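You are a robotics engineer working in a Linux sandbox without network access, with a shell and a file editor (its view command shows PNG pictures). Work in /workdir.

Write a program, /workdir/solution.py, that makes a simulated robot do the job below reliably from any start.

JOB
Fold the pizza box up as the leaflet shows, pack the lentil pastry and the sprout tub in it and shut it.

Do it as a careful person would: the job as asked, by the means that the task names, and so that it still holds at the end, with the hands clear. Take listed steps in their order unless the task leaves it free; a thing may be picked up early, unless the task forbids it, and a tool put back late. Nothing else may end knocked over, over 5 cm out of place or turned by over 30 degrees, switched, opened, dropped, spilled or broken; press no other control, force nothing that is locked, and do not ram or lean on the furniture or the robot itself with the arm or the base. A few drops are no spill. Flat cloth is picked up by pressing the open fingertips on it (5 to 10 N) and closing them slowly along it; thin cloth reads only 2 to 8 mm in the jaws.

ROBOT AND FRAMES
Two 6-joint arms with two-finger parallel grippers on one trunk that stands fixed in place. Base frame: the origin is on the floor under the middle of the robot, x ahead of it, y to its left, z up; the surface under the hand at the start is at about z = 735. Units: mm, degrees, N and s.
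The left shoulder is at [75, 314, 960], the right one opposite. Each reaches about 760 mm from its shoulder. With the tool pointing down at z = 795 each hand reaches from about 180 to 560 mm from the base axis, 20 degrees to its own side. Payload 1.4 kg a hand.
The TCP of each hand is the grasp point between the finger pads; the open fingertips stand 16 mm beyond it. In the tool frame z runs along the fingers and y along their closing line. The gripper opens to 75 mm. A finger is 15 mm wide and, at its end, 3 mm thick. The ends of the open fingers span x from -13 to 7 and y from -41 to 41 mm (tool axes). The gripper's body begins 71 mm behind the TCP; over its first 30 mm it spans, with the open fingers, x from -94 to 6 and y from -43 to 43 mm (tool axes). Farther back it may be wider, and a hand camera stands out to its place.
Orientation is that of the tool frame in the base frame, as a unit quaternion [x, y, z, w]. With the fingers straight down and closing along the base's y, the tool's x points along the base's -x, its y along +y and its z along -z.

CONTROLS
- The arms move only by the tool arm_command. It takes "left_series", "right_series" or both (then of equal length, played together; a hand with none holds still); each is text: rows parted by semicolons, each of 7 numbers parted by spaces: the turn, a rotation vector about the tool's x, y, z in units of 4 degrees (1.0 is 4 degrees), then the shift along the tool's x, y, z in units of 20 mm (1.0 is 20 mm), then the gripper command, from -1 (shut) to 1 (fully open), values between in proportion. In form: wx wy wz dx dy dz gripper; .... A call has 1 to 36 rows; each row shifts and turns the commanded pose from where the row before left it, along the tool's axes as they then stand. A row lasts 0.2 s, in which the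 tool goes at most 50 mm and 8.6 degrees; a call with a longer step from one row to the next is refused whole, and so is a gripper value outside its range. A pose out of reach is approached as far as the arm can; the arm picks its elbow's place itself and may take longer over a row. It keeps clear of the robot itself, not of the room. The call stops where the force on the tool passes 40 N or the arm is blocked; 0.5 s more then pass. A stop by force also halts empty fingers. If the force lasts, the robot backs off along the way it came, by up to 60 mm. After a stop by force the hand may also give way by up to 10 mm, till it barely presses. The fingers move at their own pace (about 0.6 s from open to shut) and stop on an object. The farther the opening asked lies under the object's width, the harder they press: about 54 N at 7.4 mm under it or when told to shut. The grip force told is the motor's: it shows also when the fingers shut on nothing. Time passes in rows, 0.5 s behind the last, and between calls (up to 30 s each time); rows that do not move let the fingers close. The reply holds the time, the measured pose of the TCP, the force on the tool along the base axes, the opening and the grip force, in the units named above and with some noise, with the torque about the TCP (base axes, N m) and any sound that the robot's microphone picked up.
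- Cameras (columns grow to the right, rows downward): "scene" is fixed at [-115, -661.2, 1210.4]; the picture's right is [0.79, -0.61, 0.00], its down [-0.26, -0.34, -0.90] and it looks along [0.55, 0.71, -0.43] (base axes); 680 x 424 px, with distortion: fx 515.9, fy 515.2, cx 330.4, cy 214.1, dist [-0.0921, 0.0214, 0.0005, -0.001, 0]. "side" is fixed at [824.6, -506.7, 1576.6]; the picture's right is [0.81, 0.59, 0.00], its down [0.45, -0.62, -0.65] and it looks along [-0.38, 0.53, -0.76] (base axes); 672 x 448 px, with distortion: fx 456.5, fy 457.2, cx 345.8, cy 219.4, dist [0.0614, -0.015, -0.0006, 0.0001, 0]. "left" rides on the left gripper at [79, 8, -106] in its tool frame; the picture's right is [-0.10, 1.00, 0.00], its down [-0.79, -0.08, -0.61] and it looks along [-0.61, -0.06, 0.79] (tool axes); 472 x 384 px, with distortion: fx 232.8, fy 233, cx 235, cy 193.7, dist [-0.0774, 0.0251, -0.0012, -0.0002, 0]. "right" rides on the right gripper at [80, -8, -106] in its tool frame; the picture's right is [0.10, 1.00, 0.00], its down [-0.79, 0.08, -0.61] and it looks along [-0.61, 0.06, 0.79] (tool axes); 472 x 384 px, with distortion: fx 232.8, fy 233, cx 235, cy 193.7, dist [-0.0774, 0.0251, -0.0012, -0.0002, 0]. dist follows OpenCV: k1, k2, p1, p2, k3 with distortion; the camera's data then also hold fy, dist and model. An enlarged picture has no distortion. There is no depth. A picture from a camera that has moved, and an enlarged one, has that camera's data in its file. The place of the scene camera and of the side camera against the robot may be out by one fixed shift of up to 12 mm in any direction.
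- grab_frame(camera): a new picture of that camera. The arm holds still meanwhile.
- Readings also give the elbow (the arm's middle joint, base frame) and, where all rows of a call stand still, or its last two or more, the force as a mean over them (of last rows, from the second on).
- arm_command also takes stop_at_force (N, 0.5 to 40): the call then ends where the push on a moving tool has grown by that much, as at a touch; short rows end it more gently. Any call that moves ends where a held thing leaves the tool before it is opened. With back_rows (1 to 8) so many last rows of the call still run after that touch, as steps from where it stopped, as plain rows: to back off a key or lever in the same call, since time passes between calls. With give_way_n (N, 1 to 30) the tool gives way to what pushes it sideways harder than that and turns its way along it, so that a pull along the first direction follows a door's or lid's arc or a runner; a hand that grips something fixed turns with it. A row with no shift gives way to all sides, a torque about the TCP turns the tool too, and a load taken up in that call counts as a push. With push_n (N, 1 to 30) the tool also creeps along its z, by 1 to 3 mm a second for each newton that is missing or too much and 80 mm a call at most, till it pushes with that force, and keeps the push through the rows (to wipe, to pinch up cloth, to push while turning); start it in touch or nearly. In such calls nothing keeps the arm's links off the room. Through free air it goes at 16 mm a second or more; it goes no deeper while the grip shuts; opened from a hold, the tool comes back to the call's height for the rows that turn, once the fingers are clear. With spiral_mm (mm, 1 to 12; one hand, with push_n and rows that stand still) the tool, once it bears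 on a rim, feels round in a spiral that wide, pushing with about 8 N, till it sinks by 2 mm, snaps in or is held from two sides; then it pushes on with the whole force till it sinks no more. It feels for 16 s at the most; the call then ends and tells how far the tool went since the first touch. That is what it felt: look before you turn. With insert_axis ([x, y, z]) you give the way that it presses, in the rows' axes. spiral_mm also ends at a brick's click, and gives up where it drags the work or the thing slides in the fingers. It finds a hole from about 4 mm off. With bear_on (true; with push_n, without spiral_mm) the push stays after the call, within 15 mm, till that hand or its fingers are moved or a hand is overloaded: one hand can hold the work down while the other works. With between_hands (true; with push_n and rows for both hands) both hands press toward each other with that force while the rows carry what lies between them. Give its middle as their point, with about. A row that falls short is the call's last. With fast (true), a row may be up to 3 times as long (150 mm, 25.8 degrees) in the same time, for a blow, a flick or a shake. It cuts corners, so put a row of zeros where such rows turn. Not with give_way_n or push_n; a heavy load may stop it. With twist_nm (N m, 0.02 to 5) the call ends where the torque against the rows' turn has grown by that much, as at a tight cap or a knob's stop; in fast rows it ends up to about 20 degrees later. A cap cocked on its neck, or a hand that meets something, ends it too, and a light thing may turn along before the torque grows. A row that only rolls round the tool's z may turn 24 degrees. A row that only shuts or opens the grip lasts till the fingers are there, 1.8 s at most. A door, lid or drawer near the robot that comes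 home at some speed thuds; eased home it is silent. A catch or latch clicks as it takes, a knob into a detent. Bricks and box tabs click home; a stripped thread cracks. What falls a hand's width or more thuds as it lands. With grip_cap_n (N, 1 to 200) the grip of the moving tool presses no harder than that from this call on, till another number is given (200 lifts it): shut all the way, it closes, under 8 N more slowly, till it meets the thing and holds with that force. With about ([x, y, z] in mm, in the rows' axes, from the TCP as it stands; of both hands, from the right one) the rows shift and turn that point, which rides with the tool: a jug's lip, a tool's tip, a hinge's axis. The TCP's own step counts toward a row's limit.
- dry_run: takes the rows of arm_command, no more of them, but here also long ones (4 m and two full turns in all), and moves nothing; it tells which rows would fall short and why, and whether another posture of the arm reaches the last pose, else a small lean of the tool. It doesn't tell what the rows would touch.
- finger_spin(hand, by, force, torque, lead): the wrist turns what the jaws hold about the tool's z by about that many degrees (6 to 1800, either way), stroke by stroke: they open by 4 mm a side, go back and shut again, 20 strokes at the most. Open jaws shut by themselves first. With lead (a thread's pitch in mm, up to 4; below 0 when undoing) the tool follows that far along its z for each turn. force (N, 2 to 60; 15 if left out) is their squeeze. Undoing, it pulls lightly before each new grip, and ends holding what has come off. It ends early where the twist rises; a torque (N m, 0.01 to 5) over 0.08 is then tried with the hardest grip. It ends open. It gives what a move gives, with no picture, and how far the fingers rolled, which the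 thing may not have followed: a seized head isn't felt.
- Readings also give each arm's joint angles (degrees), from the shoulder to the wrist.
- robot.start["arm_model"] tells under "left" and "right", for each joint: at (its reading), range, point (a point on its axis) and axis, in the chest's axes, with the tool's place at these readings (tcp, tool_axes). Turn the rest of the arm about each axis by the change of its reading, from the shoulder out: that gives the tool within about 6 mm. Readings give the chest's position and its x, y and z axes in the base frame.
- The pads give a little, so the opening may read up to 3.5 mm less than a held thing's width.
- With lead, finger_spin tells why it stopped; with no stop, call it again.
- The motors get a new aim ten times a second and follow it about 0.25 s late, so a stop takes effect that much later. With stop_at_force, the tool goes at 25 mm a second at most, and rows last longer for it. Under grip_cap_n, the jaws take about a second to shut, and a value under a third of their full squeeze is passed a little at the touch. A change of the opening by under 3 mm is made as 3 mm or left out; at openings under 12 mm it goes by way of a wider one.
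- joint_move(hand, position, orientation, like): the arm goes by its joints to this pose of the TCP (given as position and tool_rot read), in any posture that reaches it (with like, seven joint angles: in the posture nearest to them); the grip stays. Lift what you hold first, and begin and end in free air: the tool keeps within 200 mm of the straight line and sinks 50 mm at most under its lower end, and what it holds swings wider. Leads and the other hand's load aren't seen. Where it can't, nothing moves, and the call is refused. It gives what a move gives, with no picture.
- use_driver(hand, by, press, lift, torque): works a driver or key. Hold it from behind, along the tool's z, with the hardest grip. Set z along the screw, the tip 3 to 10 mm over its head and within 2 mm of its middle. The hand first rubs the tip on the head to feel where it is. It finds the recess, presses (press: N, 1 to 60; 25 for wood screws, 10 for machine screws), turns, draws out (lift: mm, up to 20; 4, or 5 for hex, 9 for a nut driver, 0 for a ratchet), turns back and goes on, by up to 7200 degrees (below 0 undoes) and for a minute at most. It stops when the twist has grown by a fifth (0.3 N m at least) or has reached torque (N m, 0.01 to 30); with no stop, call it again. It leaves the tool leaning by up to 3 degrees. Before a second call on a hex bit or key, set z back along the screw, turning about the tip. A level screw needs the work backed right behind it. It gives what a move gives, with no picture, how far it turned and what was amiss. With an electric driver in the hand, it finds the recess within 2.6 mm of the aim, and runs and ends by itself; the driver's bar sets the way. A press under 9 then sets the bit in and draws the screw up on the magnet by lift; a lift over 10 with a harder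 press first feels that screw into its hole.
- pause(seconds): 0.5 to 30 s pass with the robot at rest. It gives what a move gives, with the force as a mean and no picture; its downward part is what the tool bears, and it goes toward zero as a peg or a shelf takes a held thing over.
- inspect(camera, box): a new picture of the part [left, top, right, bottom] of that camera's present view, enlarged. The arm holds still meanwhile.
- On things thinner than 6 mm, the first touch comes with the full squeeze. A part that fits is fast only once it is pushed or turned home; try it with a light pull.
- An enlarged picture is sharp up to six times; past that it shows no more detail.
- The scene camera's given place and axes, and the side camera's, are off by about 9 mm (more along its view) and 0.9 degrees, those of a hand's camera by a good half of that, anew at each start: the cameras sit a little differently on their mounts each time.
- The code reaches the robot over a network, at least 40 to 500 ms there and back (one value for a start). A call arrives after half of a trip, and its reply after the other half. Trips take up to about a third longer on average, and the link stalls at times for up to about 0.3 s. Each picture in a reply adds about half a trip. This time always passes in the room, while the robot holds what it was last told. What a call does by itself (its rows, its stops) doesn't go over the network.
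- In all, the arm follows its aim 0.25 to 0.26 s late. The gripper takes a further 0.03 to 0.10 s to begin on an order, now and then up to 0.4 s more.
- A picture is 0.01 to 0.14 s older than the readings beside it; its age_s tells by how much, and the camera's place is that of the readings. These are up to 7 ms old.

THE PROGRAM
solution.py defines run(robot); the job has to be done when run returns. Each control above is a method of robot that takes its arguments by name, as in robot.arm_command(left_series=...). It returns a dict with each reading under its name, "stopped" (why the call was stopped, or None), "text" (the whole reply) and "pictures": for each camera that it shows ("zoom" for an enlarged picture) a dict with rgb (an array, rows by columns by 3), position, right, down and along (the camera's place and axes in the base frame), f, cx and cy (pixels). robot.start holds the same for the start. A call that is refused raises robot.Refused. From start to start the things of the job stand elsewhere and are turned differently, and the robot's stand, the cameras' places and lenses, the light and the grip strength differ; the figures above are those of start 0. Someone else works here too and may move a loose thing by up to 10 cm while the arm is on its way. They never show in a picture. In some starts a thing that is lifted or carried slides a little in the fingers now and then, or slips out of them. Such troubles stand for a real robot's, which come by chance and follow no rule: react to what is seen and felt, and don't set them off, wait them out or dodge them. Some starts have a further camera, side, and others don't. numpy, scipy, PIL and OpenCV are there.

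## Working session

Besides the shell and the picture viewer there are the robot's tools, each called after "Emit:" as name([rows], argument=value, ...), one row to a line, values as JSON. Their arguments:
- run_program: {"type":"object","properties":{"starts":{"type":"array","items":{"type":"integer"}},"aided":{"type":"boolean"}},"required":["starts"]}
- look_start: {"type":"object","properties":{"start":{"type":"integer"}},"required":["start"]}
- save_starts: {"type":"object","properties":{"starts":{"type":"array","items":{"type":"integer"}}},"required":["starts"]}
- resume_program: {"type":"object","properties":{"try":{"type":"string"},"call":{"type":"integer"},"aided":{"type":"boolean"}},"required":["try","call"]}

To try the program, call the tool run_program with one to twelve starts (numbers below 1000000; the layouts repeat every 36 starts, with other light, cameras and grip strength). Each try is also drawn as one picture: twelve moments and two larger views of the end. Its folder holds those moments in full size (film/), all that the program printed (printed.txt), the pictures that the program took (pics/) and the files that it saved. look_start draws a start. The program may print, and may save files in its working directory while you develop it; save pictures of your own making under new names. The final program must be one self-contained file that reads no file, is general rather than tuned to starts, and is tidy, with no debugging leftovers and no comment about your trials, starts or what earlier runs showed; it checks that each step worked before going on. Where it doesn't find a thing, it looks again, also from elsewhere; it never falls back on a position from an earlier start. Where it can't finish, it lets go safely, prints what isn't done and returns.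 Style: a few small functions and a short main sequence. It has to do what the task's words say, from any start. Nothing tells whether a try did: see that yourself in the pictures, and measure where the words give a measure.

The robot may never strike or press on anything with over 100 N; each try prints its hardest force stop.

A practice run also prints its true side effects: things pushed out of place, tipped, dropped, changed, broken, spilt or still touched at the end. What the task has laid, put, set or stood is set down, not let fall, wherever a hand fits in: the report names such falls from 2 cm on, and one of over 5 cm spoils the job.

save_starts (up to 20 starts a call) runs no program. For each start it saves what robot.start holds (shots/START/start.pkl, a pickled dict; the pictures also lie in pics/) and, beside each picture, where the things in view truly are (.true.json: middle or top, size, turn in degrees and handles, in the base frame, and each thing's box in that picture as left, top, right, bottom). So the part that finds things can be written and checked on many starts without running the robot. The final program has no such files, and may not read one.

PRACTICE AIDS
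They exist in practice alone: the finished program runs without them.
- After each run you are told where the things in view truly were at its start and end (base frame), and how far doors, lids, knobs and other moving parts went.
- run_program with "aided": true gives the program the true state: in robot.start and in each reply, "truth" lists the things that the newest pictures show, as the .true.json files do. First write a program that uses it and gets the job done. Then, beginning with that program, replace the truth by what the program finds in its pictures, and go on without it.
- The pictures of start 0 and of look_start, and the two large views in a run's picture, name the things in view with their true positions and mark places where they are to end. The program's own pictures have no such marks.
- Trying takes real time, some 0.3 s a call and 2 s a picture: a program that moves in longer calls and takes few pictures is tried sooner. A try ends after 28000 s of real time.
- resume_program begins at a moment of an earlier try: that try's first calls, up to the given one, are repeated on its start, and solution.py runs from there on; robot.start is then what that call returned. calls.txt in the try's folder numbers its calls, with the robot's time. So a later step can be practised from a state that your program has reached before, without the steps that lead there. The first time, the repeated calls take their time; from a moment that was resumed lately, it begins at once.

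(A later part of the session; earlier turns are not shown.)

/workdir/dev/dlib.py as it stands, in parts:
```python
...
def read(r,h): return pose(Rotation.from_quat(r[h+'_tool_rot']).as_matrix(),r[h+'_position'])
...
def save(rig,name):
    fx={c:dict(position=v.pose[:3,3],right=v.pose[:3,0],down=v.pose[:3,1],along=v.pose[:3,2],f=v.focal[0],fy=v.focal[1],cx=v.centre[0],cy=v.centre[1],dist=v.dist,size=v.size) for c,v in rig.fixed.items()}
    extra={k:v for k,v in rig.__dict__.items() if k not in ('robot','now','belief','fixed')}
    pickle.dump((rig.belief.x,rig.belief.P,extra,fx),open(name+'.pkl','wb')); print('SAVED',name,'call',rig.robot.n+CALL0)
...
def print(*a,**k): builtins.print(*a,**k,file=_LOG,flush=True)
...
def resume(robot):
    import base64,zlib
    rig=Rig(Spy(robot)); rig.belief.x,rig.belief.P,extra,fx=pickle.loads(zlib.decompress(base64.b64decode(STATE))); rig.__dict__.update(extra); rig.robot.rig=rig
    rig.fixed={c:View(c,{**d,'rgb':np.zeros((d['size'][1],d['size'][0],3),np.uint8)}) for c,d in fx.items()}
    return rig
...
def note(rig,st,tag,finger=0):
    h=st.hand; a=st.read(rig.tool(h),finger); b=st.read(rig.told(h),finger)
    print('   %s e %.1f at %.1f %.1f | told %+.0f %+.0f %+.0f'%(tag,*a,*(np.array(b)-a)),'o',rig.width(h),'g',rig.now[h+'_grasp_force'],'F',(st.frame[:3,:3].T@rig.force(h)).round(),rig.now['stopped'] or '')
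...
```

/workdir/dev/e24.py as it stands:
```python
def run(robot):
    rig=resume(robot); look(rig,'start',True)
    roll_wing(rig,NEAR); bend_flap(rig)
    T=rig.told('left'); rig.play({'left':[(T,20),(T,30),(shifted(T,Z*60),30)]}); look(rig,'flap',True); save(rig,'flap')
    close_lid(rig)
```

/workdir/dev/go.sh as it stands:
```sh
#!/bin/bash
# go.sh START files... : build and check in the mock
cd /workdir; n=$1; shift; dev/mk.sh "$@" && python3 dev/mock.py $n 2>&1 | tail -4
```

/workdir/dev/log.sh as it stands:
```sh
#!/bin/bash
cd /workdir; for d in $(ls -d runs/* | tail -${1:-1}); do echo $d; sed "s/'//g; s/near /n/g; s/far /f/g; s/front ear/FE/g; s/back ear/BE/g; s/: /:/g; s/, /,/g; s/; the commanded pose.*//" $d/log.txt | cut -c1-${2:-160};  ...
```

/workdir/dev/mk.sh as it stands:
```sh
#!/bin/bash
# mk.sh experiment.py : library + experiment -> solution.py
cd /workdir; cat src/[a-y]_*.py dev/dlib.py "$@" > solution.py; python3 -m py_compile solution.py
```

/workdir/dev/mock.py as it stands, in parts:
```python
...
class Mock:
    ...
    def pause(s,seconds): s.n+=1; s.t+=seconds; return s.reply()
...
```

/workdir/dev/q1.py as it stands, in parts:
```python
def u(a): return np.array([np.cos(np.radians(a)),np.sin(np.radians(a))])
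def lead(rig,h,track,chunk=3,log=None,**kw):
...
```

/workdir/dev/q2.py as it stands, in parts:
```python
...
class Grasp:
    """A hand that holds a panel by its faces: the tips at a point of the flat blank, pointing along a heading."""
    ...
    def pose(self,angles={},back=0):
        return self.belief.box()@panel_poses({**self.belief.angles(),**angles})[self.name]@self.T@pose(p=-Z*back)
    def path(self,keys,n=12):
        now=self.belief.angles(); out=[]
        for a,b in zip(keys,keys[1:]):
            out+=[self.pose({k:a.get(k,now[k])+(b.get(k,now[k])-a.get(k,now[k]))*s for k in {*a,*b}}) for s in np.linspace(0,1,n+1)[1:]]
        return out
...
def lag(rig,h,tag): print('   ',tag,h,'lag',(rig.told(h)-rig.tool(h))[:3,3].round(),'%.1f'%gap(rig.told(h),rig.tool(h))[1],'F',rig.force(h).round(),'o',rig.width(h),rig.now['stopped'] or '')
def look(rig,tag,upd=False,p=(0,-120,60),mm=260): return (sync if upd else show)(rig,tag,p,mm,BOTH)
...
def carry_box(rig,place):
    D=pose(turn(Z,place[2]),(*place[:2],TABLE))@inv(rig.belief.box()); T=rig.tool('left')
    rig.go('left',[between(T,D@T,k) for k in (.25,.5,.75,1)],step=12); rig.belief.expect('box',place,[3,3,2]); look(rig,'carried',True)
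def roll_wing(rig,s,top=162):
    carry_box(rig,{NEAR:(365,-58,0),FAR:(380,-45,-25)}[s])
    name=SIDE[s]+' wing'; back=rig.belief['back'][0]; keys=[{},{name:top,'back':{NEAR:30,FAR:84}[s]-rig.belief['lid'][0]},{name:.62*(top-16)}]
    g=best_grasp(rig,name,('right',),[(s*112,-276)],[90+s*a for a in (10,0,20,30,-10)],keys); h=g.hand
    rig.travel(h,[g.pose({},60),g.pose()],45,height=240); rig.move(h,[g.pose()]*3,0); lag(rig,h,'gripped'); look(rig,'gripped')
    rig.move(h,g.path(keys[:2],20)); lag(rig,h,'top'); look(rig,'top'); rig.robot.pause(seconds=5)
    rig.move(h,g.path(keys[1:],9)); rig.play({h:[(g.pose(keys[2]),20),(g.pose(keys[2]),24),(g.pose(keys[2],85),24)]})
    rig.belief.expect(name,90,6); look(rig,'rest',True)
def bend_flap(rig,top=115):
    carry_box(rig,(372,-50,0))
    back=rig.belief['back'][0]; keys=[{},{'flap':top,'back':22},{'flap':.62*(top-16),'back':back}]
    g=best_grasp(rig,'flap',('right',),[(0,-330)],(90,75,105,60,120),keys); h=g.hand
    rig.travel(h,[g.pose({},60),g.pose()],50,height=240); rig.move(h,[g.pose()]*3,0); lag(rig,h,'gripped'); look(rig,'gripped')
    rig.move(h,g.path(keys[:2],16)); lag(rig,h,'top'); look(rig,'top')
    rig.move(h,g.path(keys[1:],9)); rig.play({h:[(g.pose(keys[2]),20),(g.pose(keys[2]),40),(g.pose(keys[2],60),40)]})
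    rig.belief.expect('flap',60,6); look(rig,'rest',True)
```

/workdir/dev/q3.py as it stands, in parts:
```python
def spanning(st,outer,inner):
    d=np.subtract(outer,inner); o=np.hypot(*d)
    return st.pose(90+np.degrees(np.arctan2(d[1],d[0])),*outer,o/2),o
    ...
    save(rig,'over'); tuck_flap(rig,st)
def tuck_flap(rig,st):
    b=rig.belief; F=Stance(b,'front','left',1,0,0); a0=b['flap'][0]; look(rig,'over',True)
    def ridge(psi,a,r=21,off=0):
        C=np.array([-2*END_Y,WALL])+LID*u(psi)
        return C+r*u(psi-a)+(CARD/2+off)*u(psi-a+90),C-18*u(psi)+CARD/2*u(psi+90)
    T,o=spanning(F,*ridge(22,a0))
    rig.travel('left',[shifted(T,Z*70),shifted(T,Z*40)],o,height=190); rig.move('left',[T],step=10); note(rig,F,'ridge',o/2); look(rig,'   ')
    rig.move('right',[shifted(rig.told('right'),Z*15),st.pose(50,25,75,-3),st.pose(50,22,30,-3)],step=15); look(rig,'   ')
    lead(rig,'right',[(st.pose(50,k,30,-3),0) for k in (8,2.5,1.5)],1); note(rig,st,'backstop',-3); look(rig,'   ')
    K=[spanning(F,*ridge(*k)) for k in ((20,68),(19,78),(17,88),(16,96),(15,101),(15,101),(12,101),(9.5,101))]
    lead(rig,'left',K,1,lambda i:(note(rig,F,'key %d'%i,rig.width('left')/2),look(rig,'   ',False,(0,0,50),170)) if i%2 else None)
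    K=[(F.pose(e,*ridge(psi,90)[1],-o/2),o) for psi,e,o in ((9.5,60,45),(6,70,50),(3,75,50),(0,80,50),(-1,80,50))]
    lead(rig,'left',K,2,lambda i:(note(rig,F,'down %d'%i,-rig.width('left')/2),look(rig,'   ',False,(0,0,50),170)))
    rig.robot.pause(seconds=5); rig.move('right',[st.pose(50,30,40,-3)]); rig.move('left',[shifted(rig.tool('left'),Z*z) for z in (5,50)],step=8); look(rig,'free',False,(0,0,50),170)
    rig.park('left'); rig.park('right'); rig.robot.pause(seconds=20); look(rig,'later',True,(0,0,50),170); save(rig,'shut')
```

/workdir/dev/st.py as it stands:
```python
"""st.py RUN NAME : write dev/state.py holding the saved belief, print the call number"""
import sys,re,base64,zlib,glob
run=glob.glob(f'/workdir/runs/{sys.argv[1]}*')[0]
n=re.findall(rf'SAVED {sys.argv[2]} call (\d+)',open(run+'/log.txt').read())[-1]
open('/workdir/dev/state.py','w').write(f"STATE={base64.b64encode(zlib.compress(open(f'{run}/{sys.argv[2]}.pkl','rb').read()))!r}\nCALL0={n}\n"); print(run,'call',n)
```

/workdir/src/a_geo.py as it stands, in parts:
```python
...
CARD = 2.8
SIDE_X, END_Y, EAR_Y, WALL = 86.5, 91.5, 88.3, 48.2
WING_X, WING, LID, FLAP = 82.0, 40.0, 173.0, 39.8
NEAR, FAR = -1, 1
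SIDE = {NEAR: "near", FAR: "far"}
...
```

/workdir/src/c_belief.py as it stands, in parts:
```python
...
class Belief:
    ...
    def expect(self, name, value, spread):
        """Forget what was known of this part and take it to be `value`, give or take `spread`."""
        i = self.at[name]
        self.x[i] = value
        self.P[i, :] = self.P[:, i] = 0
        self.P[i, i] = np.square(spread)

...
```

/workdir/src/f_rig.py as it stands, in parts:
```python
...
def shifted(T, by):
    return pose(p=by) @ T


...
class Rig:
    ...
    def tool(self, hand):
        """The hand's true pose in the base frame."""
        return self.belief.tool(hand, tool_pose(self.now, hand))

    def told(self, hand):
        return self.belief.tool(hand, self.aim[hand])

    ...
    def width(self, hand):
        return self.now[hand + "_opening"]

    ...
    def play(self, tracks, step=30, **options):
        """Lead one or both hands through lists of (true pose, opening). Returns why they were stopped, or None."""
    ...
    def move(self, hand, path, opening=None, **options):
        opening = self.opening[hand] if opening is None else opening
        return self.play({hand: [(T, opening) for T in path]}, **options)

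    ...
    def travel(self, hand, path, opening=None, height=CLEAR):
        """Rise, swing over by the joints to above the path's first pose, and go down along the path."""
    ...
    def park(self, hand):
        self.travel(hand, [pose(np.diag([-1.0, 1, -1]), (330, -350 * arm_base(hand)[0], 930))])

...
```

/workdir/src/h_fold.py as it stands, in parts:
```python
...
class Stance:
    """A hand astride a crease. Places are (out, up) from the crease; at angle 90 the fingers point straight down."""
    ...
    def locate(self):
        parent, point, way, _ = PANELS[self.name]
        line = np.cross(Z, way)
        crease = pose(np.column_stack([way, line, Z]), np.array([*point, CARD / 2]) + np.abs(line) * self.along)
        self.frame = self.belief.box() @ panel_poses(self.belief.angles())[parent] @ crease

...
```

```bash
cd /workdir && python3 - <<'E'
s=open('dev/q2.py').read()
a=s.index('def roll_wing'); b=s.index('def bend_flap')
s=s[:a]+'''def roll_wing(rig,s,top=162):
    carry_box(rig,{NEAR:(445,10,-13),FAR:(400,10,-28)}[s]); b=rig.belief; h='right'
    name=SIDE[s]+' wing'; back=b['back'][0]; th=b[name][0]
    def plan(lean,pre):
        g=Grasp(b,name,h,(s*112,-276),90+s*lean,s)
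        keys=[{name:th+pre,'back':back-9*u(pre)[1]},{name:top,'back':{NEAR:60,FAR:85}[s]-b['lid'][0]},{name:.62*(top-16),'back':{NEAR:45,FAR:45}[s]}]
        room=rig.room(h,[g.pose(keys[0],60),g.pose(keys[0]),g.pose(keys[2],80)]+g.path(keys,4))
        return min(room,10)-pre/15-abs(lean-10)/5,g,keys,room
    _,g,keys,room=max((plan(l,p) for l in (10,15,20) for p in (0,15,30,45,60)),key=lambda c:c[0]); print(g.desc,keys[0],room)
    G=g.pose(keys[0])
    rig.travel(h,[g.pose(keys[0],60),G],50,height=200); rig.move(h,[G]*3,0); lag(rig,h,'gripped'); look(rig,'gripped')
    rig.move(h,g.path(keys[:2],20)); lag(rig,h,'top'); look(rig,'top'); rig.robot.pause(seconds=5)
    rig.move(h,g.path(keys[1:],9)); rig.play({h:[(g.pose(keys[2]),20),(g.pose(keys[2]),24),(g.pose(keys[2],85),24)]})
    rig.belief.expect(name,90,6); look(rig,'rest',True)
'''+s[b:]
open('dev/q2.py','w').write(s)
E
python3 dev/st.py 046 wings; dev/go.sh 32 dev/state.py dev/p2.py dev/q[123].py dev/e24.py; head -12 /tmp/mock/log.txt; ls runs | tail -3
```

```text
/workdir/runs/046_start32 call 542
mock ok 112 calls 132 s
start  {}
carried  {}
near wing right (-112, -276) head 70 side -1 {'near wing': np.float64(60.2), 'back': np.float64(21.205771365940052)} 13.524679487005514
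    gripped right lag [-0. -0. -0.] 0.0 F [0 0 0] o 2.2 
gripped  {}
    top right lag [-0. -0. -0.] 0.0 F [0 0 0] o 2.2 
top  {}
rest  {}
carried  {}
grasp flap right (0, -330) head 60 side 1 room 28
    gripped right lag [ 0.  0. -0.] 0.0 F [0 0 0] o 2.2 
gripped  {}
045_start32
046_start32
047_start32
```

Emit:
resume_program(try="046_start32", call=542, aided=true)

```text
start 32: the program ran to its end; ended at 882 s after 123 calls; force stops 0; side effects: none; picture: runs/048_start32/film.png
truly, at the start (base frame, mm): pizza box middle [417.0, -25.0, 736.0], turned 175.0 degrees; lentil pastry middle [325.0, 228.0, 749.0], turned -87.0 degrees; pizza box inside top [417.0, -26.0, 738.0], turned 175.0 degrees; sprout tub middle [452.0, 219.0, 752.0], turned -93.0 degrees; pizza box right back ear middle [297.0, -129.0, 736.0], turned to 0.0 degrees (shut 90.0, open 0.0); pizza box right side middle [307.0, -14.0, 736.0], turned to 0.0 degrees (shut 90.0, open 0.0); pizza box back wall middle [407.0, -140.0, 736.0], turned to -0.0 degrees (shut 90.0, open 0.0); pizza box right lid wing middle [296.0, -244.0, 736.0], turned to 0.0 degrees (shut 90.0, open 0.0); pizza box right front ear middle [318.0, 102.0, 736.0], turned to -0.0 degrees (shut 90.0, open 0.0); pizza box inner wall middle [433.0, 145.0, 736.0], turned to 0.0 degrees (shut 90.0, open 0.0); pizza box lid middle [396.0, -250.0, 736.0], turned to 0.0 degrees (shut 90.0, open 0.0); pizza box front wall middle [428.0, 91.0, 736.0], turned to -0.0 degrees (shut 90.0, open 0.0); pizza box wall top middle [431.0, 118.0, 736.0], turned to -0.0 degrees (shut 90.0, open 0.0); pizza box left back ear middle [517.0, -150.0, 736.0], turned to 0.0 degrees (shut 90.0, open 0.0); pizza box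 left side middle [528.0, -35.0, 736.0], turned to 0.0 degrees (shut 90.0, open 0.0); pizza box left lid wing middle [496.0, -263.0, 736.0], turned to 0.0 degrees (shut 90.0, open 0.0)
truly, at the end (base frame, mm): pizza box middle [373.0, -50.0, 736.0], turned 179.0 degrees; lentil pastry middle [325.0, 228.0, 749.0], turned -87.0 degrees; pizza box inside top [373.0, -51.0, 738.0], turned 179.0 degrees; sprout tub middle [452.0, 219.0, 752.0], turned -93.0 degrees; pizza box lid middle [372.0, -151.0, 858.0], turned to 51.8 degrees (shut 90.0, open 0.0); pizza box right lid wing middle [290.0, -130.0, 857.0], turned to 90.6 degrees (shut 90.0, open 0.0); pizza box lid flap middle [372.0, -115.0, 954.0], turned to 39.3 degrees (shut 90.0, open 0.0); pizza box left lid wing middle [454.0, -133.0, 857.0], turned to 90.1 degrees (shut 90.0, open 0.0); pizza box back wall middle [372.0, -156.0, 755.0], turned to 51.8 degrees (shut 90.0, open 0.0); pizza box right back ear middle [312.0, -138.0, 761.0], turned to 88.9 degrees (shut 90.0, open 0.0); pizza box left back ear middle [432.0, -139.0, 761.0], turned to 88.7 degrees (shut 90.0, open 0.0); pizza box wall top middle [375.0, 39.0, 785.0], turned to 82.7 degrees (shut 90.0, open 0.0); pizza box right side middle [286.0, -48.0, 761.0], turned to 89.0 degrees (shut 90.0, open 0.0); pizza box front wall middle [375.0, 42.0, 761.0], turned to 89.4 degrees (shut 90.0, open 0.0); pizza box right front ear middle [317.0, 40.0, 761.0], turned to 89.6 degrees (shut 90.0, open 0.0); pizza box inner wall middle [375.0, 35.0, 762.0], turned to 96.4 degrees (shut 90.0, open 0.0)
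truly, parts that move: pizza box right back ear turns from 90 (shut) to 0 (open) degrees: 0 at the start, 0 to 90.2 on the way, 88.9 at the end; pizza box right side turns from 90 (shut) to 0 (open) degrees: 0 at the start, 0 to 89 on the way, 89 at the end; pizza box back wall turns from 90 (shut) to 0 (open) degrees: -0 at the start, -0 to 90.5 on the way, 51.8 at the end; pizza box right lid wing turns from 90 (shut) to 0 (open) degrees: 0 at the start, 0 to 157.7 on the way, 90.6 at the end; pizza box right front ear turns from 90 (shut) to 0 (open) degrees: -0 at the start, -0 to 90.6 on the way, 89.6 at the end; pizza box inner wall turns from 90 (shut) to 0 (open) degrees: 0 at the start, 0 to 99.4 on the way, 96.4 at the end; pizza box lid turns from 90 (shut) to 0 (open) degrees: 0 at the start, 0 to 87.8 on the way, 51.8 at the end; pizza box front wall turns from 90 (shut) to 0 (open) degrees: -0 at the start, -0 to 90.3 on the way, 89.4 at the end
```

```bash
cd /workdir && dev/log.sh 1 150; ls runs/048_start32 runs/048_start32/pics | tail -5
```

```text
runs/048_start32
start [380,-47,-25,737,0] {front:90,top:81,inner:99,lid:9,near:89,nFE:90,nBE:90,far:89,fFE:90,fBE:92,fwing:90}
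carried [445,8,-13,737,0] {back:28}
nwing right (-112,-276) head 70 side -1 {nwing:np.float64(60.2),back:np.float64(20.40577136594005)} 11.964732211011096
    gripped right lag [-1.  0.  1.] 1.0 F [-1. -1.  1.] o 2.2 
gripped  {lid:7,nwing:59}
    top right lag [2. 5. 3.] 4.0 F [-8. -1.  1.] o 2.2 
top [448,9,-12,737,0] {lid:15,flap:-15,nwing:158}
rest  {lid:10,flap:-4,nwing:91}
carried [373,-46,-1,737,0] {}
grasp flap right (0,-330) head 60 side 1 room 26
    gripped right lag [ 0. -1.  0.] 0.2 F [ 1. -2.  0.] o 2.2 
gripped  {flap:-6}
    top right lag [-0. -1. -1.] 0.7 F [-4. -3.  2.] o 2.2 
top  {back:21,flap:114}
rest [372,-48,0,736,0] {flap:58}
flap  {}
SAVED flap call 583
back right side -1 along 0 lean 0 13.664570048181531
   # 48 right hand out of reach,approached as fas the arm can:row 18 (row 18:joint 4 at its end (1 is at the shoulder); short by 9.0 mm and 3.0 degree
   # 49 right hand out of reach,approached as fas the arm can:row 1 (row 1:joint 4 at its end (1 is at the shoulder); short by 5.0 mm and 2.0 degrees)
   # 50 right hand out of reach,approached as fas the arm can:row 1 (row 1:joint 4 at its end (1 is at the shoulder); short by 3.0 mm and 1.0 degrees)
   key 1 e 44.8 at 106.5 165.0 | told +0 +1 +1 o 0.0 g 43.4 F [-1. -5.  0.] 
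    [372,-46,0,736,0] {back:47,lid:13}
   key 3 e 54.7 at -24.0 158.1 | told +0 -1 -2 o 0.0 g 43.4 F [0. 0. 1.] 
    [371,-47,-1,743,4] {back:80,lid:22}
   key 5 e 54.4 at -40.0 98.0 | told +1 +0 -6 o 0.0 g 43.6 F [ 2. -2.  3.] 
    [372,-46,-1,736,0] {back:90,lid:34}
   key 7 e 53.9 at -50.2 75.6 | told +1 +2 -5 o 0.0 g 43.6 F [ 2. -2.  3.] 
     {inner:97,lid:58}
   key 8 e 53.9 at -49.4 74.7 | told +1 +3 -4 o 0.0 g 43.5 F [-0.  2.  2.] 
     {}
SAVED over call 610
over  {}
   ridge e 81.0 at -4.6 102.5 | told -0 -0 -1 o 36.0 g 0.1 F [3. 4. 1.] 
    [372,-50,-1,736,0] {lid:67,flap:51}
     {}
   backstop e 49.7 at 2.0 29.8 | told +0 +1 -1 o 0.0 g 43.8 F [-0.  1.  1.] 
     {}
   key 1 e 67.2 at -6.0 86.5 | told -1 -1 +1 o 33.1 g 0.3 F [-2. -5.  0.] 
     {lid:72,flap:61}
   key 3 e 54.4 at -11.6 75.2 | told -1 -2 +2 o 27.4 g 0.2 F [ 1. -1.  2.] 
     {back:88,lid:77,flap:73}
   key 5 e 50.6 at -12.1 71.2 | told -1 -3 +4 o 27.4 g 0.7 F [1. 2. 2.] 
     {lid:78,flap:75}
   key 7 e 42.8 at -15.0 64.5 | told +1 +2 -8 o 27.0 g 0.1 F [ 8. -0. 12.] 
     {back:86,lid:81,flap:78,fBE:89}
   down 1 e 69.4 at -31.0 66.1 | told +1 +2 -0 o 50.0 g 0.5 F [1. 4. 1.] 
    [373,-52,-1,736,0] {top:83,back:90,lid:82,flap:58}
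   down 3 e 78.7 at -29.6 54.0 | told +1 +3 -4 o 50.0 g 0.2 F [3. 2. 5.] 
     {lid:87,flap:33}
   down 4 e 78.6 at -29.7 50.7 | told +1 +4 -7 o 50.0 g 0.1 F [ 1. -2. 14.] 
     {flap:20}
free  {back:86,lid:77,flap:38}
later [373,-50,-1,736,0] {back:52,lid:52}
SAVED shut call 665
720_zoom.png
729_zoom.json
729_zoom.png
730_zoom.json
730_zoom.png
```

View /workdir/runs/048_start32/film.png

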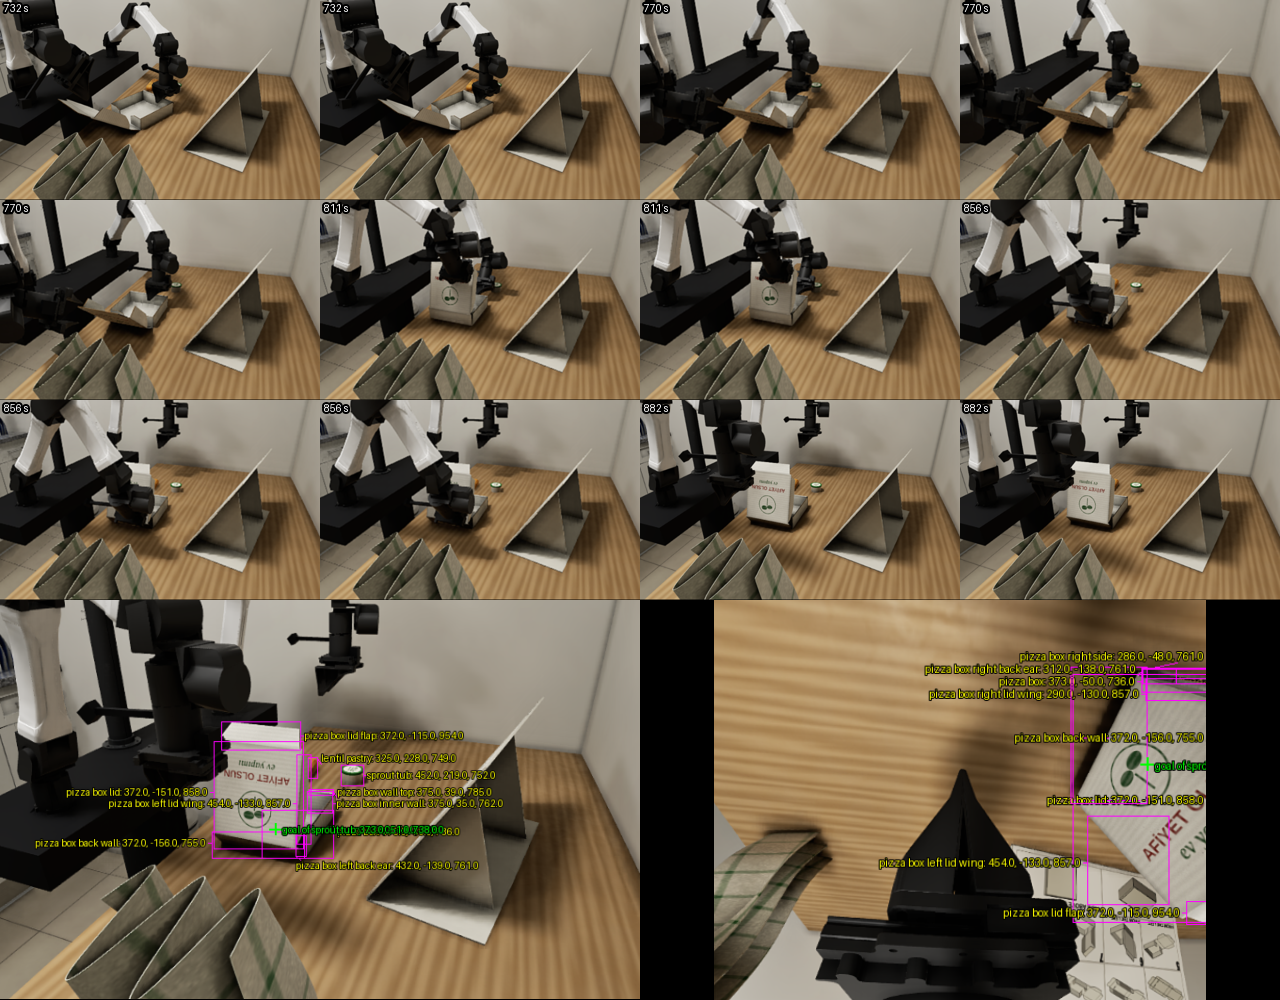

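```bash
cd /workdir && ls runs/048_start32/pics/*.png | tail -32 | tr '\n' ' '; cat dev/mont.py
```

```text
runs/048_start32/pics/667_zoom.png runs/048_start32/pics/668_zoom.png runs/048_start32/pics/670_zoom.png runs/048_start32/pics/671_zoom.png runs/048_start32/pics/673_zoom.png runs/048_start32/pics/674_zoom.png runs/048_start32/pics/675_zoom.png runs/048_start32/pics/676_zoom.png runs/048_start32/pics/681_zoom.png runs/048_start32/pics/682_zoom.png runs/048_start32/pics/684_zoom.png runs/048_start32/pics/685_zoom.png runs/048_start32/pics/689_zoom.png runs/048_start32/pics/690_zoom.png runs/048_start32/pics/693_zoom.png runs/048_start32/pics/694_zoom.png runs/048_start32/pics/697_zoom.png runs/048_start32/pics/698_zoom.png runs/048_start32/pics/701_zoom.png runs/048_start32/pics/702_zoom.png runs/048_start32/pics/705_zoom.png runs/048_start32/pics/706_zoom.png runs/048_start32/pics/708_zoom.png runs/048_start32/pics/709_zoom.png runs/048_start32/pics/711_zoom.png runs/048_start32/pics/712_zoom.png runs/048_start32/pics/714_zoom.png runs/048_start32/pics/715_zoom.png runs/048_start32/pics/719_zoom.png runs/048_start32/pics/720_zoom.png runs/048_start32/pics/729_zoom.png runs/048_start32/pics/730_zoom.png import sys
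from PIL import Image
# usage: mont.py cols scale files...
cols=int(sys.argv[1]); sc=float(sys.argv[2]); fs=sys.argv[3:]
ims=[Image.open(f).convert('RGB') for f in fs]
ims=[i.resize((int(i.width*sc),int(i.height*sc)),Image.LANCZOS) for i in ims]
w=max(i.width for i in ims); h=max(i.height for i in ims)
W=Image.new('RGB',(w*cols,h*((len(ims)+cols-1)//cols)))
for k,i in enumerate(ims): W.paste(i,(w*(k%cols),h*(k//cols)))
W.save('/workdir/dev/m.png'); print(W.size)
```

```bash
cd /workdir/runs/048_start32/pics && python3 ../../../dev/mont.py 3 0.62 682_zoom.png 690_zoom.png 698_zoom.png 702_zoom.png 706_zoom.png 709_zoom.png 712_zoom.png 715_zoom.png 720_zoom.png
```

```text
(1248, 831)
```

View /workdir/dev/m.png

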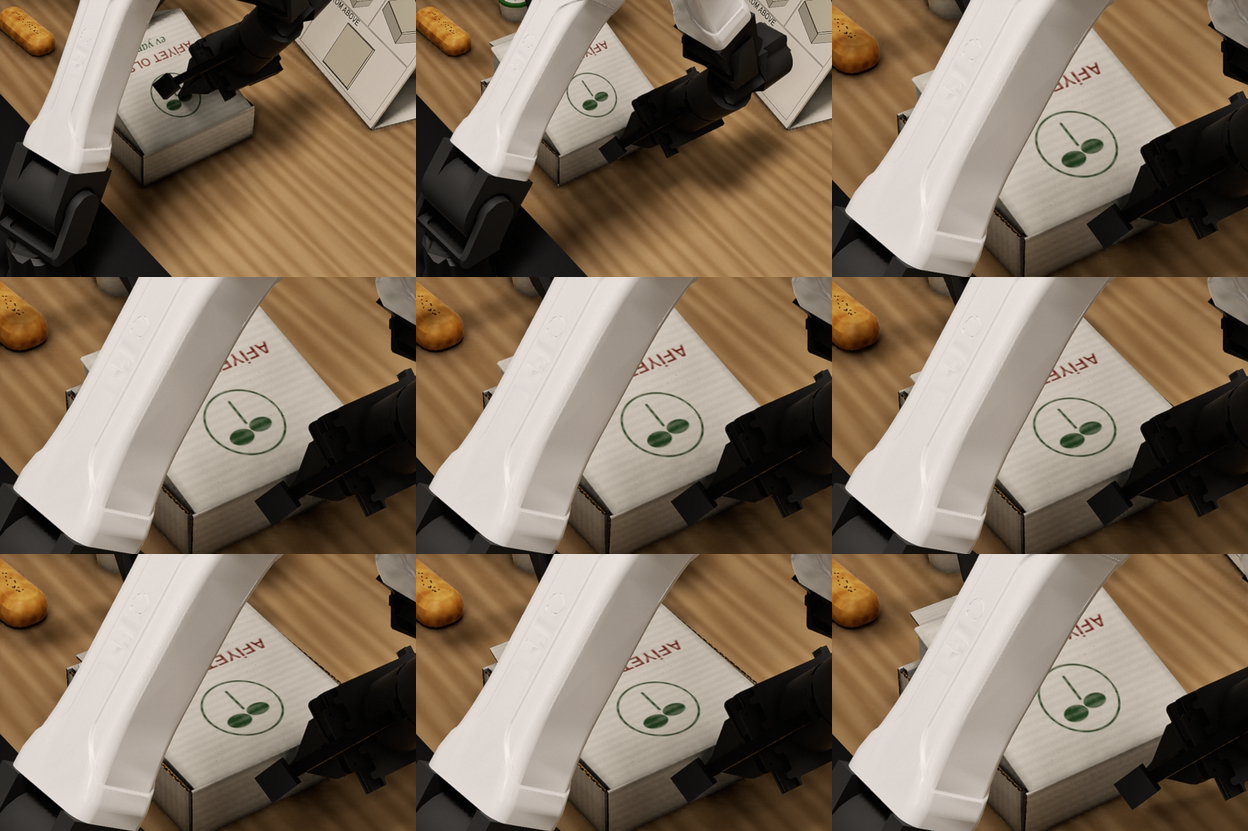

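```bash
cd /workdir && python3 - <<'E'
s=open('dev/q3.py').read()
s=s.replace("note(rig,st,'backstop',-3); look(rig,'   ')","note(rig,st,'backstop',-3); look(rig,'   ',True); F.locate()")
s=s.replace("((20,68),(19,78),(17,88),(16,96),(15,101),(15,101),(12,101),(9.5,101))","((21,68),(20,80),(19,92),(18,104),(17,112),(16,115),(13,113),(10,108))")
open('dev/q3.py','w').write(s)
E
cat > dev/e25.py <<'E'
def run(robot):
    rig=resume(robot); tuck_flap(rig,Stance(rig.belief,'back','right',-1,0,0))
E
python3 dev/st.py 048 over; dev/go.sh 32 dev/state.py dev/p2.py dev/q[123].py dev/e25.py
```

```text
/workdir/runs/048_start32 call 610
mock ok 53 calls 61 s
```

Emit:
resume_program(try="048_start32", call=610, aided=true)

```text
start 32: the program ran to its end; ended at 882 s after 55 calls; force stops 0; side effects: none; picture: runs/049_start32/film.png
truly, at the start (base frame, mm): pizza box middle [417.0, -25.0, 736.0], turned 175.0 degrees; lentil pastry middle [325.0, 228.0, 749.0], turned -87.0 degrees; pizza box inside top [417.0, -26.0, 738.0], turned 175.0 degrees; sprout tub middle [452.0, 219.0, 752.0], turned -93.0 degrees; pizza box right back ear middle [297.0, -129.0, 736.0], turned to 0.0 degrees (shut 90.0, open 0.0); pizza box right side middle [307.0, -14.0, 736.0], turned to 0.0 degrees (shut 90.0, open 0.0); pizza box back wall middle [407.0, -140.0, 736.0], turned to -0.0 degrees (shut 90.0, open 0.0); pizza box right lid wing middle [296.0, -244.0, 736.0], turned to 0.0 degrees (shut 90.0, open 0.0); pizza box right front ear middle [318.0, 102.0, 736.0], turned to -0.0 degrees (shut 90.0, open 0.0); pizza box inner wall middle [433.0, 145.0, 736.0], turned to 0.0 degrees (shut 90.0, open 0.0); pizza box lid middle [396.0, -250.0, 736.0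], turned to 0.0 degrees (shut 90.0, open 0.0); pizza box front wall middle [428.0, 91.0, 736.0], turned to -0.0 degrees (shut 90.0, open 0.0); pizza box wall top middle [431.0, 118.0, 736.0], turned to -0.0 degrees (shut 90.0, open 0.0); pizza box left back ear middle [517.0, -150.0, 736.0], turned to 0.0 degrees (shut 90.0, open 0.0); pizza box left side middle [528.0, -35.0, 736.0], turned to 0.0 degrees (shut 90.0, open 0.0); pizza box left lid wing middle [496.0, -263.0, 736.0], turned to 0.0 degrees (shut 90.0, open 0.0)
truly, at the end (base frame, mm): pizza box middle [373.0, -50.0, 736.0], turned 179.0 degrees; lentil pastry middle [325.0, 228.0, 749.0], turned -87.0 degrees; pizza box inside top [373.0, -52.0, 738.0], turned 179.0 degrees; sprout tub middle [452.0, 219.0, 752.0], turned -93.0 degrees; pizza box lid middle [371.0, -149.0, 859.0], turned to 51.8 degrees (shut 90.0, open 0.0); pizza box right lid wing middle [290.0, -129.0, 857.0], turned to 90.6 degrees (shut 90.0, open 0.0); pizza box lid flap middle [372.0, -112.0, 954.0], turned to 39.0 degrees (shut 90.0, open 0.0); pizza box left lid wing middle [454.0, -132.0, 857.0], turned to 90.1 degrees (shut 90.0, open 0.0); pizza box back wall middle [371.0, -157.0, 756.0], turned to 52.7 degrees (shut 90.0, open 0.0); pizza box right back ear middle [311.0, -138.0, 761.0], turned to 88.9 degrees (shut 90.0, open 0.0); pizza box left back ear middle [431.0, -140.0, 761.0], turned to 88.7 degrees (shut 90.0, open 0.0); pizza box wall top middle [375.0, 38.0, 785.0], turned to 82.3 degrees (shut 90.0, open 0.0); pizza box right side middle [286.0, -49.0, 761.0], turned to 89.0 degrees (shut 90.0, open 0.0); pizza box front wall middle [375.0, 41.0, 761.0], turned to 89.5 degrees (shut 90.0, open 0.0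); pizza box right front ear middle [317.0, 39.0, 761.0], turned to 89.6 degrees (shut 90.0, open 0.0); pizza box inner wall middle [375.0, 34.0, 762.0], turned to 96.7 degrees (shut 90.0, open 0.0)
truly, parts that move: pizza box right back ear turns from 90 (shut) to 0 (open) degrees: 0 at the start, 0 to 90.2 on the way, 88.9 at the end; pizza box right side turns from 90 (shut) to 0 (open) degrees: 0 at the start, 0 to 89 on the way, 89 at the end; pizza box back wall turns from 90 (shut) to 0 (open) degrees: -0 at the start, -0 to 90.5 on the way, 52.7 at the end; pizza box right lid wing turns from 90 (shut) to 0 (open) degrees: 0 at the start, 0 to 157.7 on the way, 90.6 at the end; pizza box right front ear turns from 90 (shut) to 0 (open) degrees: -0 at the start, -0 to 90.9 on the way, 89.6 at the end; pizza box inner wall turns from 90 (shut) to 0 (open) degrees: 0 at the start, 0 to 99.4 on the way, 96.7 at the end; pizza box lid turns from 90 (shut) to 0 (open) degrees: 0 at the start, 0 to 87.7 on the way, 51.8 at the end; pizza box front wall turns from 90 (shut) to 0 (open) degrees: -0 at the start, -0 to 90.6 on the way, 89.5 at the end
```

```bash
cd /workdir && dev/log.sh 1 150
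```

```text
runs/049_start32
over [372,-46,-1,736,0] {front:90,top:82,inner:97,back:90,lid:59,flap:57,nFE:90,nBE:90,nwing:91,fFE:90,fBE:92,fwing:90}
   ridge e 80.9 at -5.2 103.2 | told -0 +0 -1 o 36.0 g 0.6 F [ 0. -1.  1.] 
    [372,-49,-1,736,0] {lid:66,flap:53}
     {}
   backstop e 49.9 at 1.3 30.1 | told +0 +1 -1 o 0.0 g 43.7 F [ 0.  2. -1.] 
     {}
   key 1 e 67.3 at -6.8 87.9 | told -1 -2 +2 o 33.1 g 0.5 F [-1. -3. -0.] 
    [372,-51,-1,736,0] {lid:71,flap:62}
   key 3 e 52.3 at -14.8 81.4 | told -1 -3 +2 o 26.3 g 0.5 F [2. 1. 2.] 
    [374,-50,-2,736,0] {back:87,lid:75,flap:82}
   key 5 e 44.0 at -17.0 74.0 | told -2 -4 +4 o 23.4 g 0.6 F [4. 1. 3.] 
     {lid:81,flap:80,fBE:89}
   key 7 e 39.8 at -17.6 65.0 | told +1 +0 -4 o 24.5 g 5.7 F [10. -0. 12.] 
    [373,-53,-1,736,0] {flap:84}
   down 1 e 69.3 at -30.7 66.3 | told +1 +2 -0 o 50.4 g 0.5 F [1. 2. 1.] 
     {back:90,flap:58}
   down 3 e 79.0 at -29.6 53.5 | told +1 +3 -4 o 50.4 g 0.1 F [4. 4. 6.] 
     {lid:87,flap:30}
   down 4 e 78.8 at -29.8 50.9 | told +1 +4 -7 o 50.4 g 0.0 F [ 1. -1. 11.] 
     {flap:19}
free  {back:86,lid:77,flap:38}
later [373,-50,-1,736,0] {back:53,lid:52,near:89}
SAVED shut call 665
```

```bash
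cd /workdir && python3 - <<'E'
s=open('dev/q3.py').read()
s=s.replace("def ridge(psi,a,r=21,off=0)","def ridge(psi,a,r=32,off=0)").replace("C-18*u(psi)+CARD/2*u(psi+90)","C-25*u(psi)+(CARD/2+1)*u(psi+90)")
s=s.replace("((21,68),(20,80),(19,92),(18,104),(17,112),(16,115),(13,113),(10,108))","((18,60),(16.5,70),(16,85),(16,100),(16,112),(16,118),(13,118),(10.5,115))")
s=s.replace("((9.5,60,45),(6,70,50),(3,75,50),(0,80,50),(-1,80,50))","((9,60,55),(6,70,55),(3,75,55),(0,80,55),(-1.5,80,55))")
open('dev/q3.py','w').write(s)
E
dev/go.sh 32 dev/state.py dev/p2.py dev/q[123].py dev/e25.py
```

```text
mock ok 53 calls 62 s
```

Emit:
resume_program(try="048_start32", call=610, aided=true)

```text
start 32: the program ran to its end; ended at 884 s after 55 calls; force stops 0; side effects: none; picture: runs/050_start32/film.png
truly, at the start (base frame, mm): pizza box middle [417.0, -25.0, 736.0], turned 175.0 degrees; lentil pastry middle [325.0, 228.0, 749.0], turned -87.0 degrees; pizza box inside top [417.0, -26.0, 738.0], turned 175.0 degrees; sprout tub middle [452.0, 219.0, 752.0], turned -93.0 degrees; pizza box right back ear middle [297.0, -129.0, 736.0], turned to 0.0 degrees (shut 90.0, open 0.0); pizza box right side middle [307.0, -14.0, 736.0], turned to 0.0 degrees (shut 90.0, open 0.0); pizza box back wall middle [407.0, -140.0, 736.0], turned to -0.0 degrees (shut 90.0, open 0.0); pizza box right lid wing middle [296.0, -244.0, 736.0], turned to 0.0 degrees (shut 90.0, open 0.0); pizza box right front ear middle [318.0, 102.0, 736.0], turned to -0.0 degrees (shut 90.0, open 0.0); pizza box inner wall middle [433.0, 145.0, 736.0], turned to 0.0 degrees (shut 90.0, open 0.0); pizza box lid middle [396.0, -250.0, 736.0], turned to 0.0 degrees (shut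 90.0, open 0.0); pizza box front wall middle [428.0, 91.0, 736.0], turned to -0.0 degrees (shut 90.0, open 0.0); pizza box wall top middle [431.0, 118.0, 736.0], turned to -0.0 degrees (shut 90.0, open 0.0); pizza box left back ear middle [517.0, -150.0, 736.0], turned to 0.0 degrees (shut 90.0, open 0.0); pizza box left side middle [528.0, -35.0, 736.0], turned to 0.0 degrees (shut 90.0, open 0.0); pizza box left lid wing middle [496.0, -263.0, 736.0], turned to 0.0 degrees (shut 90.0, open 0.0)
truly, at the end (base frame, mm): pizza box middle [375.0, -48.0, 736.0], turned 179.0 degrees; lentil pastry middle [325.0, 228.0, 749.0], turned -87.0 degrees; pizza box inside top [375.0, -50.0, 738.0], turned 179.0 degrees; sprout tub middle [452.0, 219.0, 752.0], turned -93.0 degrees; pizza box lid middle [373.0, -147.0, 857.0], turned to 55.4 degrees (shut 90.0, open 0.0); pizza box lid flap middle [374.0, -116.0, 958.0], turned to 6.0 degrees (shut 90.0, open 0.0); pizza box right lid wing middle [292.0, -127.0, 855.0], turned to 90.6 degrees (shut 90.0, open 0.0); pizza box left lid wing middle [455.0, -129.0, 855.0], turned to 90.0 degrees (shut 90.0, open 0.0); pizza box back wall middle [373.0, -155.0, 755.0], turned to 50.4 degrees (shut 90.0, open 0.0); pizza box right back ear middle [313.0, -136.0, 761.0], turned to 88.7 degrees (shut 90.0, open 0.0); pizza box left back ear middle [433.0, -138.0, 761.0], turned to 88.6 degrees (shut 90.0, open 0.0); pizza box wall top middle [376.0, 40.0, 785.0], turned to 82.2 degrees (shut 90.0, open 0.0); pizza box right side middle [288.0, -47.0, 761.0], turned to 89.1 degrees (shut 90.0, open 0.0); pizza box front wall middle [376.0, 44.0, 761.0], turned to 89.5 degrees (shut 90.0, open 0.0); pizza box inner wall middle [376.0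, 37.0, 762.0], turned to 96.9 degrees (shut 90.0, open 0.0); pizza box left side middle [462.0, -49.0, 761.0], turned to 89.1 degrees (shut 90.0, open 0.0)
truly, parts that move: pizza box right back ear turns from 90 (shut) to 0 (open) degrees: 0 at the start, 0 to 90.2 on the way, 88.7 at the end; pizza box right side turns from 90 (shut) to 0 (open) degrees: 0 at the start, 0 to 89.1 on the way, 89.1 at the end; pizza box back wall turns from 90 (shut) to 0 (open) degrees: -0 at the start, -0 to 90.5 on the way, 50.4 at the end; pizza box right lid wing turns from 90 (shut) to 0 (open) degrees: 0 at the start, 0 to 90.6 on the way, 90.6 at the end; pizza box right front ear turns from 90 (shut) to 0 (open) degrees: -0 at the start, -0 to 90.9 on the way, 90.9 at the end; pizza box inner wall turns from 90 (shut) to 0 (open) degrees: 0 at the start, 0 to 97.3 on the way, 96.9 at the end; pizza box lid turns from 90 (shut) to 0 (open) degrees: 0 at the start, 0 to 92 on the way, 55.4 at the end; pizza box front wall turns from 90 (shut) to 0 (open) degrees: -0 at the start, -0 to 90.7 on the way, 89.5 at the end
```

```bash
cd /workdir && dev/log.sh 1 150
```

```text
runs/050_start32
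over [372,-46,-1,736,0] {front:90,top:82,inner:97,back:90,lid:59,flap:57,near:89,nBE:90,nwing:91,far:89,fBE:92,fwing:90}
   ridge e 78.5 at 3.0 96.8 | told -0 +1 -1 o 52.6 g 4.7 F [ 0. -0.  3.] 
    [372,-58,0,736,0] {lid:67,flap:42}
     {}
   backstop e 50.9 at 3.2 28.5 | told -1 -4 +2 o 0.0 g 43.7 F [5. 3. 0.] 
    [372,-54,0,736,0] {flap:40}
   key 1 e 69.6 at 11.4 69.8 | told -4 -14 +3 o 51.1 g 9.5 F [7. 3. 4.] 
     {back:86,lid:80,flap:43,nFE:90,fBE:89}
   key 3 e 50.5 at -6.5 60.2 | told -3 -14 +6 o 43.6 g 33.4 F [11.  2.  7.] 
    [373,-60,0,749,8] {lid:86,flap:58,fFE:91}
   key 5 e 39.0 at -19.4 60.1 | told -3 -14 +10 o 40.7 g 54.1 F [18. -1.  7.] 
    [376,-70,0,749,8] {back:90,lid:82,flap:67}
   key 7 e 35.0 at -18.3 47.8 | told -3 -12 +9 o 40.7 g 53.7 F [16.  3.  7.] 
    [377,-72,0,743,4] {}
   down 1 e 70.0 at -33.9 66.0 | told -0 -2 +0 o 54.4 g 3.4 F [3. 0. 2.] 
    [374,-53,-1,736,0] {back:87,lid:86,flap:9}
   down 3 e 80.4 at -32.5 50.3 | told -0 -4 +0 o 54.0 g 0.9 F [5. 5. 2.] 
     {lid:92,flap:-15}
   down 4 e 80.5 at -32.6 48.6 | told -0 -5 -2 o 54.0 g 0.4 F [5. 2. 7.] 
     {}
free [373,-55,-1,736,0] {lid:77,flap:3}
later [375,-48,-1,736,0] {back:50,lid:55,flap:6}
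SAVED shut call 665
```

```bash
cd /workdir && python3 - <<'E'
s=open('dev/q3.py').read()
a=s.index('def tuck_flap')
s=s[:a]+'''def tuck_flap(rig,st):
    b=rig.belief; F=Stance(b,'front','left',1,0,0); look(rig,'over',True); F.locate(); st.locate()
    def on(psi,s,depth): return np.array([-2*END_Y,WALL])+(LID+s)*u(psi)+depth*u(psi-90)
    def jaws(psi,s,depth,s2): return spanning(F,on(psi,s,depth),on(psi,s2,-CARD/2))
    K=[jaws(p,40,12,-25) for p in (40,30,22,17)]
    rig.travel('left',[K[0][0]],K[0][1],height=190); rig.play({'left':K[1:]},step=10); note(rig,F,'ridge',K[0][1]/2); look(rig,'   ')
    rig.move('right',[shifted(rig.told('right'),Z*15),st.pose(50,25,75,-3),st.pose(50,22,30,-3)],step=15); look(rig,'   ')
    lead(rig,'right',[(st.pose(50,k,30,-3),0) for k in (8,2.5,1.5)],1); note(rig,st,'backstop',-3); look(rig,'   ')
    K=[jaws(*k) for k in ((17,25,20,-25),(17,14,25,-25),(17,5,27,-30),(17,-4,27,-38),(17,-12,27,-45),(17,-14,27,-47),(14,-14,27,-47),(11,-12,27,-47))]
    lead(rig,'left',K,1,lambda i:(note(rig,F,'key %d'%i,rig.width('left')/2),look(rig,'   ',False,(0,0,50),170)) if i%2 else None)
    K=[jaws(*k) for k in ((10,-2,12,-47),(8,10,0,-47),(4,12,-10,-47),(0,12,-12,-47),(-1.5,12,-12,-47))]
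    lead(rig,'left',K,2,lambda i:(note(rig,F,'down %d'%i,-rig.width('left')/2),look(rig,'   ',False,(0,0,50),170)))
    save(rig,'in')
    rig.robot.pause(seconds=5); rig.move('right',[st.pose(50,30,40,-3)]); rig.move('left',[shifted(rig.tool('left'),Z*z) for z in (5,50)],step=8); look(rig,'free',False,(0,0,50),170)
    rig.park('left'); rig.park('right'); rig.robot.pause(seconds=20); look(rig,'later',True,(0,0,50),170); save(rig,'shut')
'''
open('dev/q3.py','w').write(s)
E
dev/go.sh 32 dev/state.py dev/p2.py dev/q[123].py dev/e25.py; grep -E "key|down|ridge" /tmp/mock/log.txt | cut -c1-60
```

```text
    ~~~~~~~^^^^^^^^^^^^^^^^^^^^^^^^^^^^^^^^^^^^^^^^^^^^^^^^^^
  File "/workdir/solution.py", line 518, in go
    raise Trouble(f"the {hand} hand did not get where it has to go")
<run_path>.Trouble: the left hand did not get where it has to go
```

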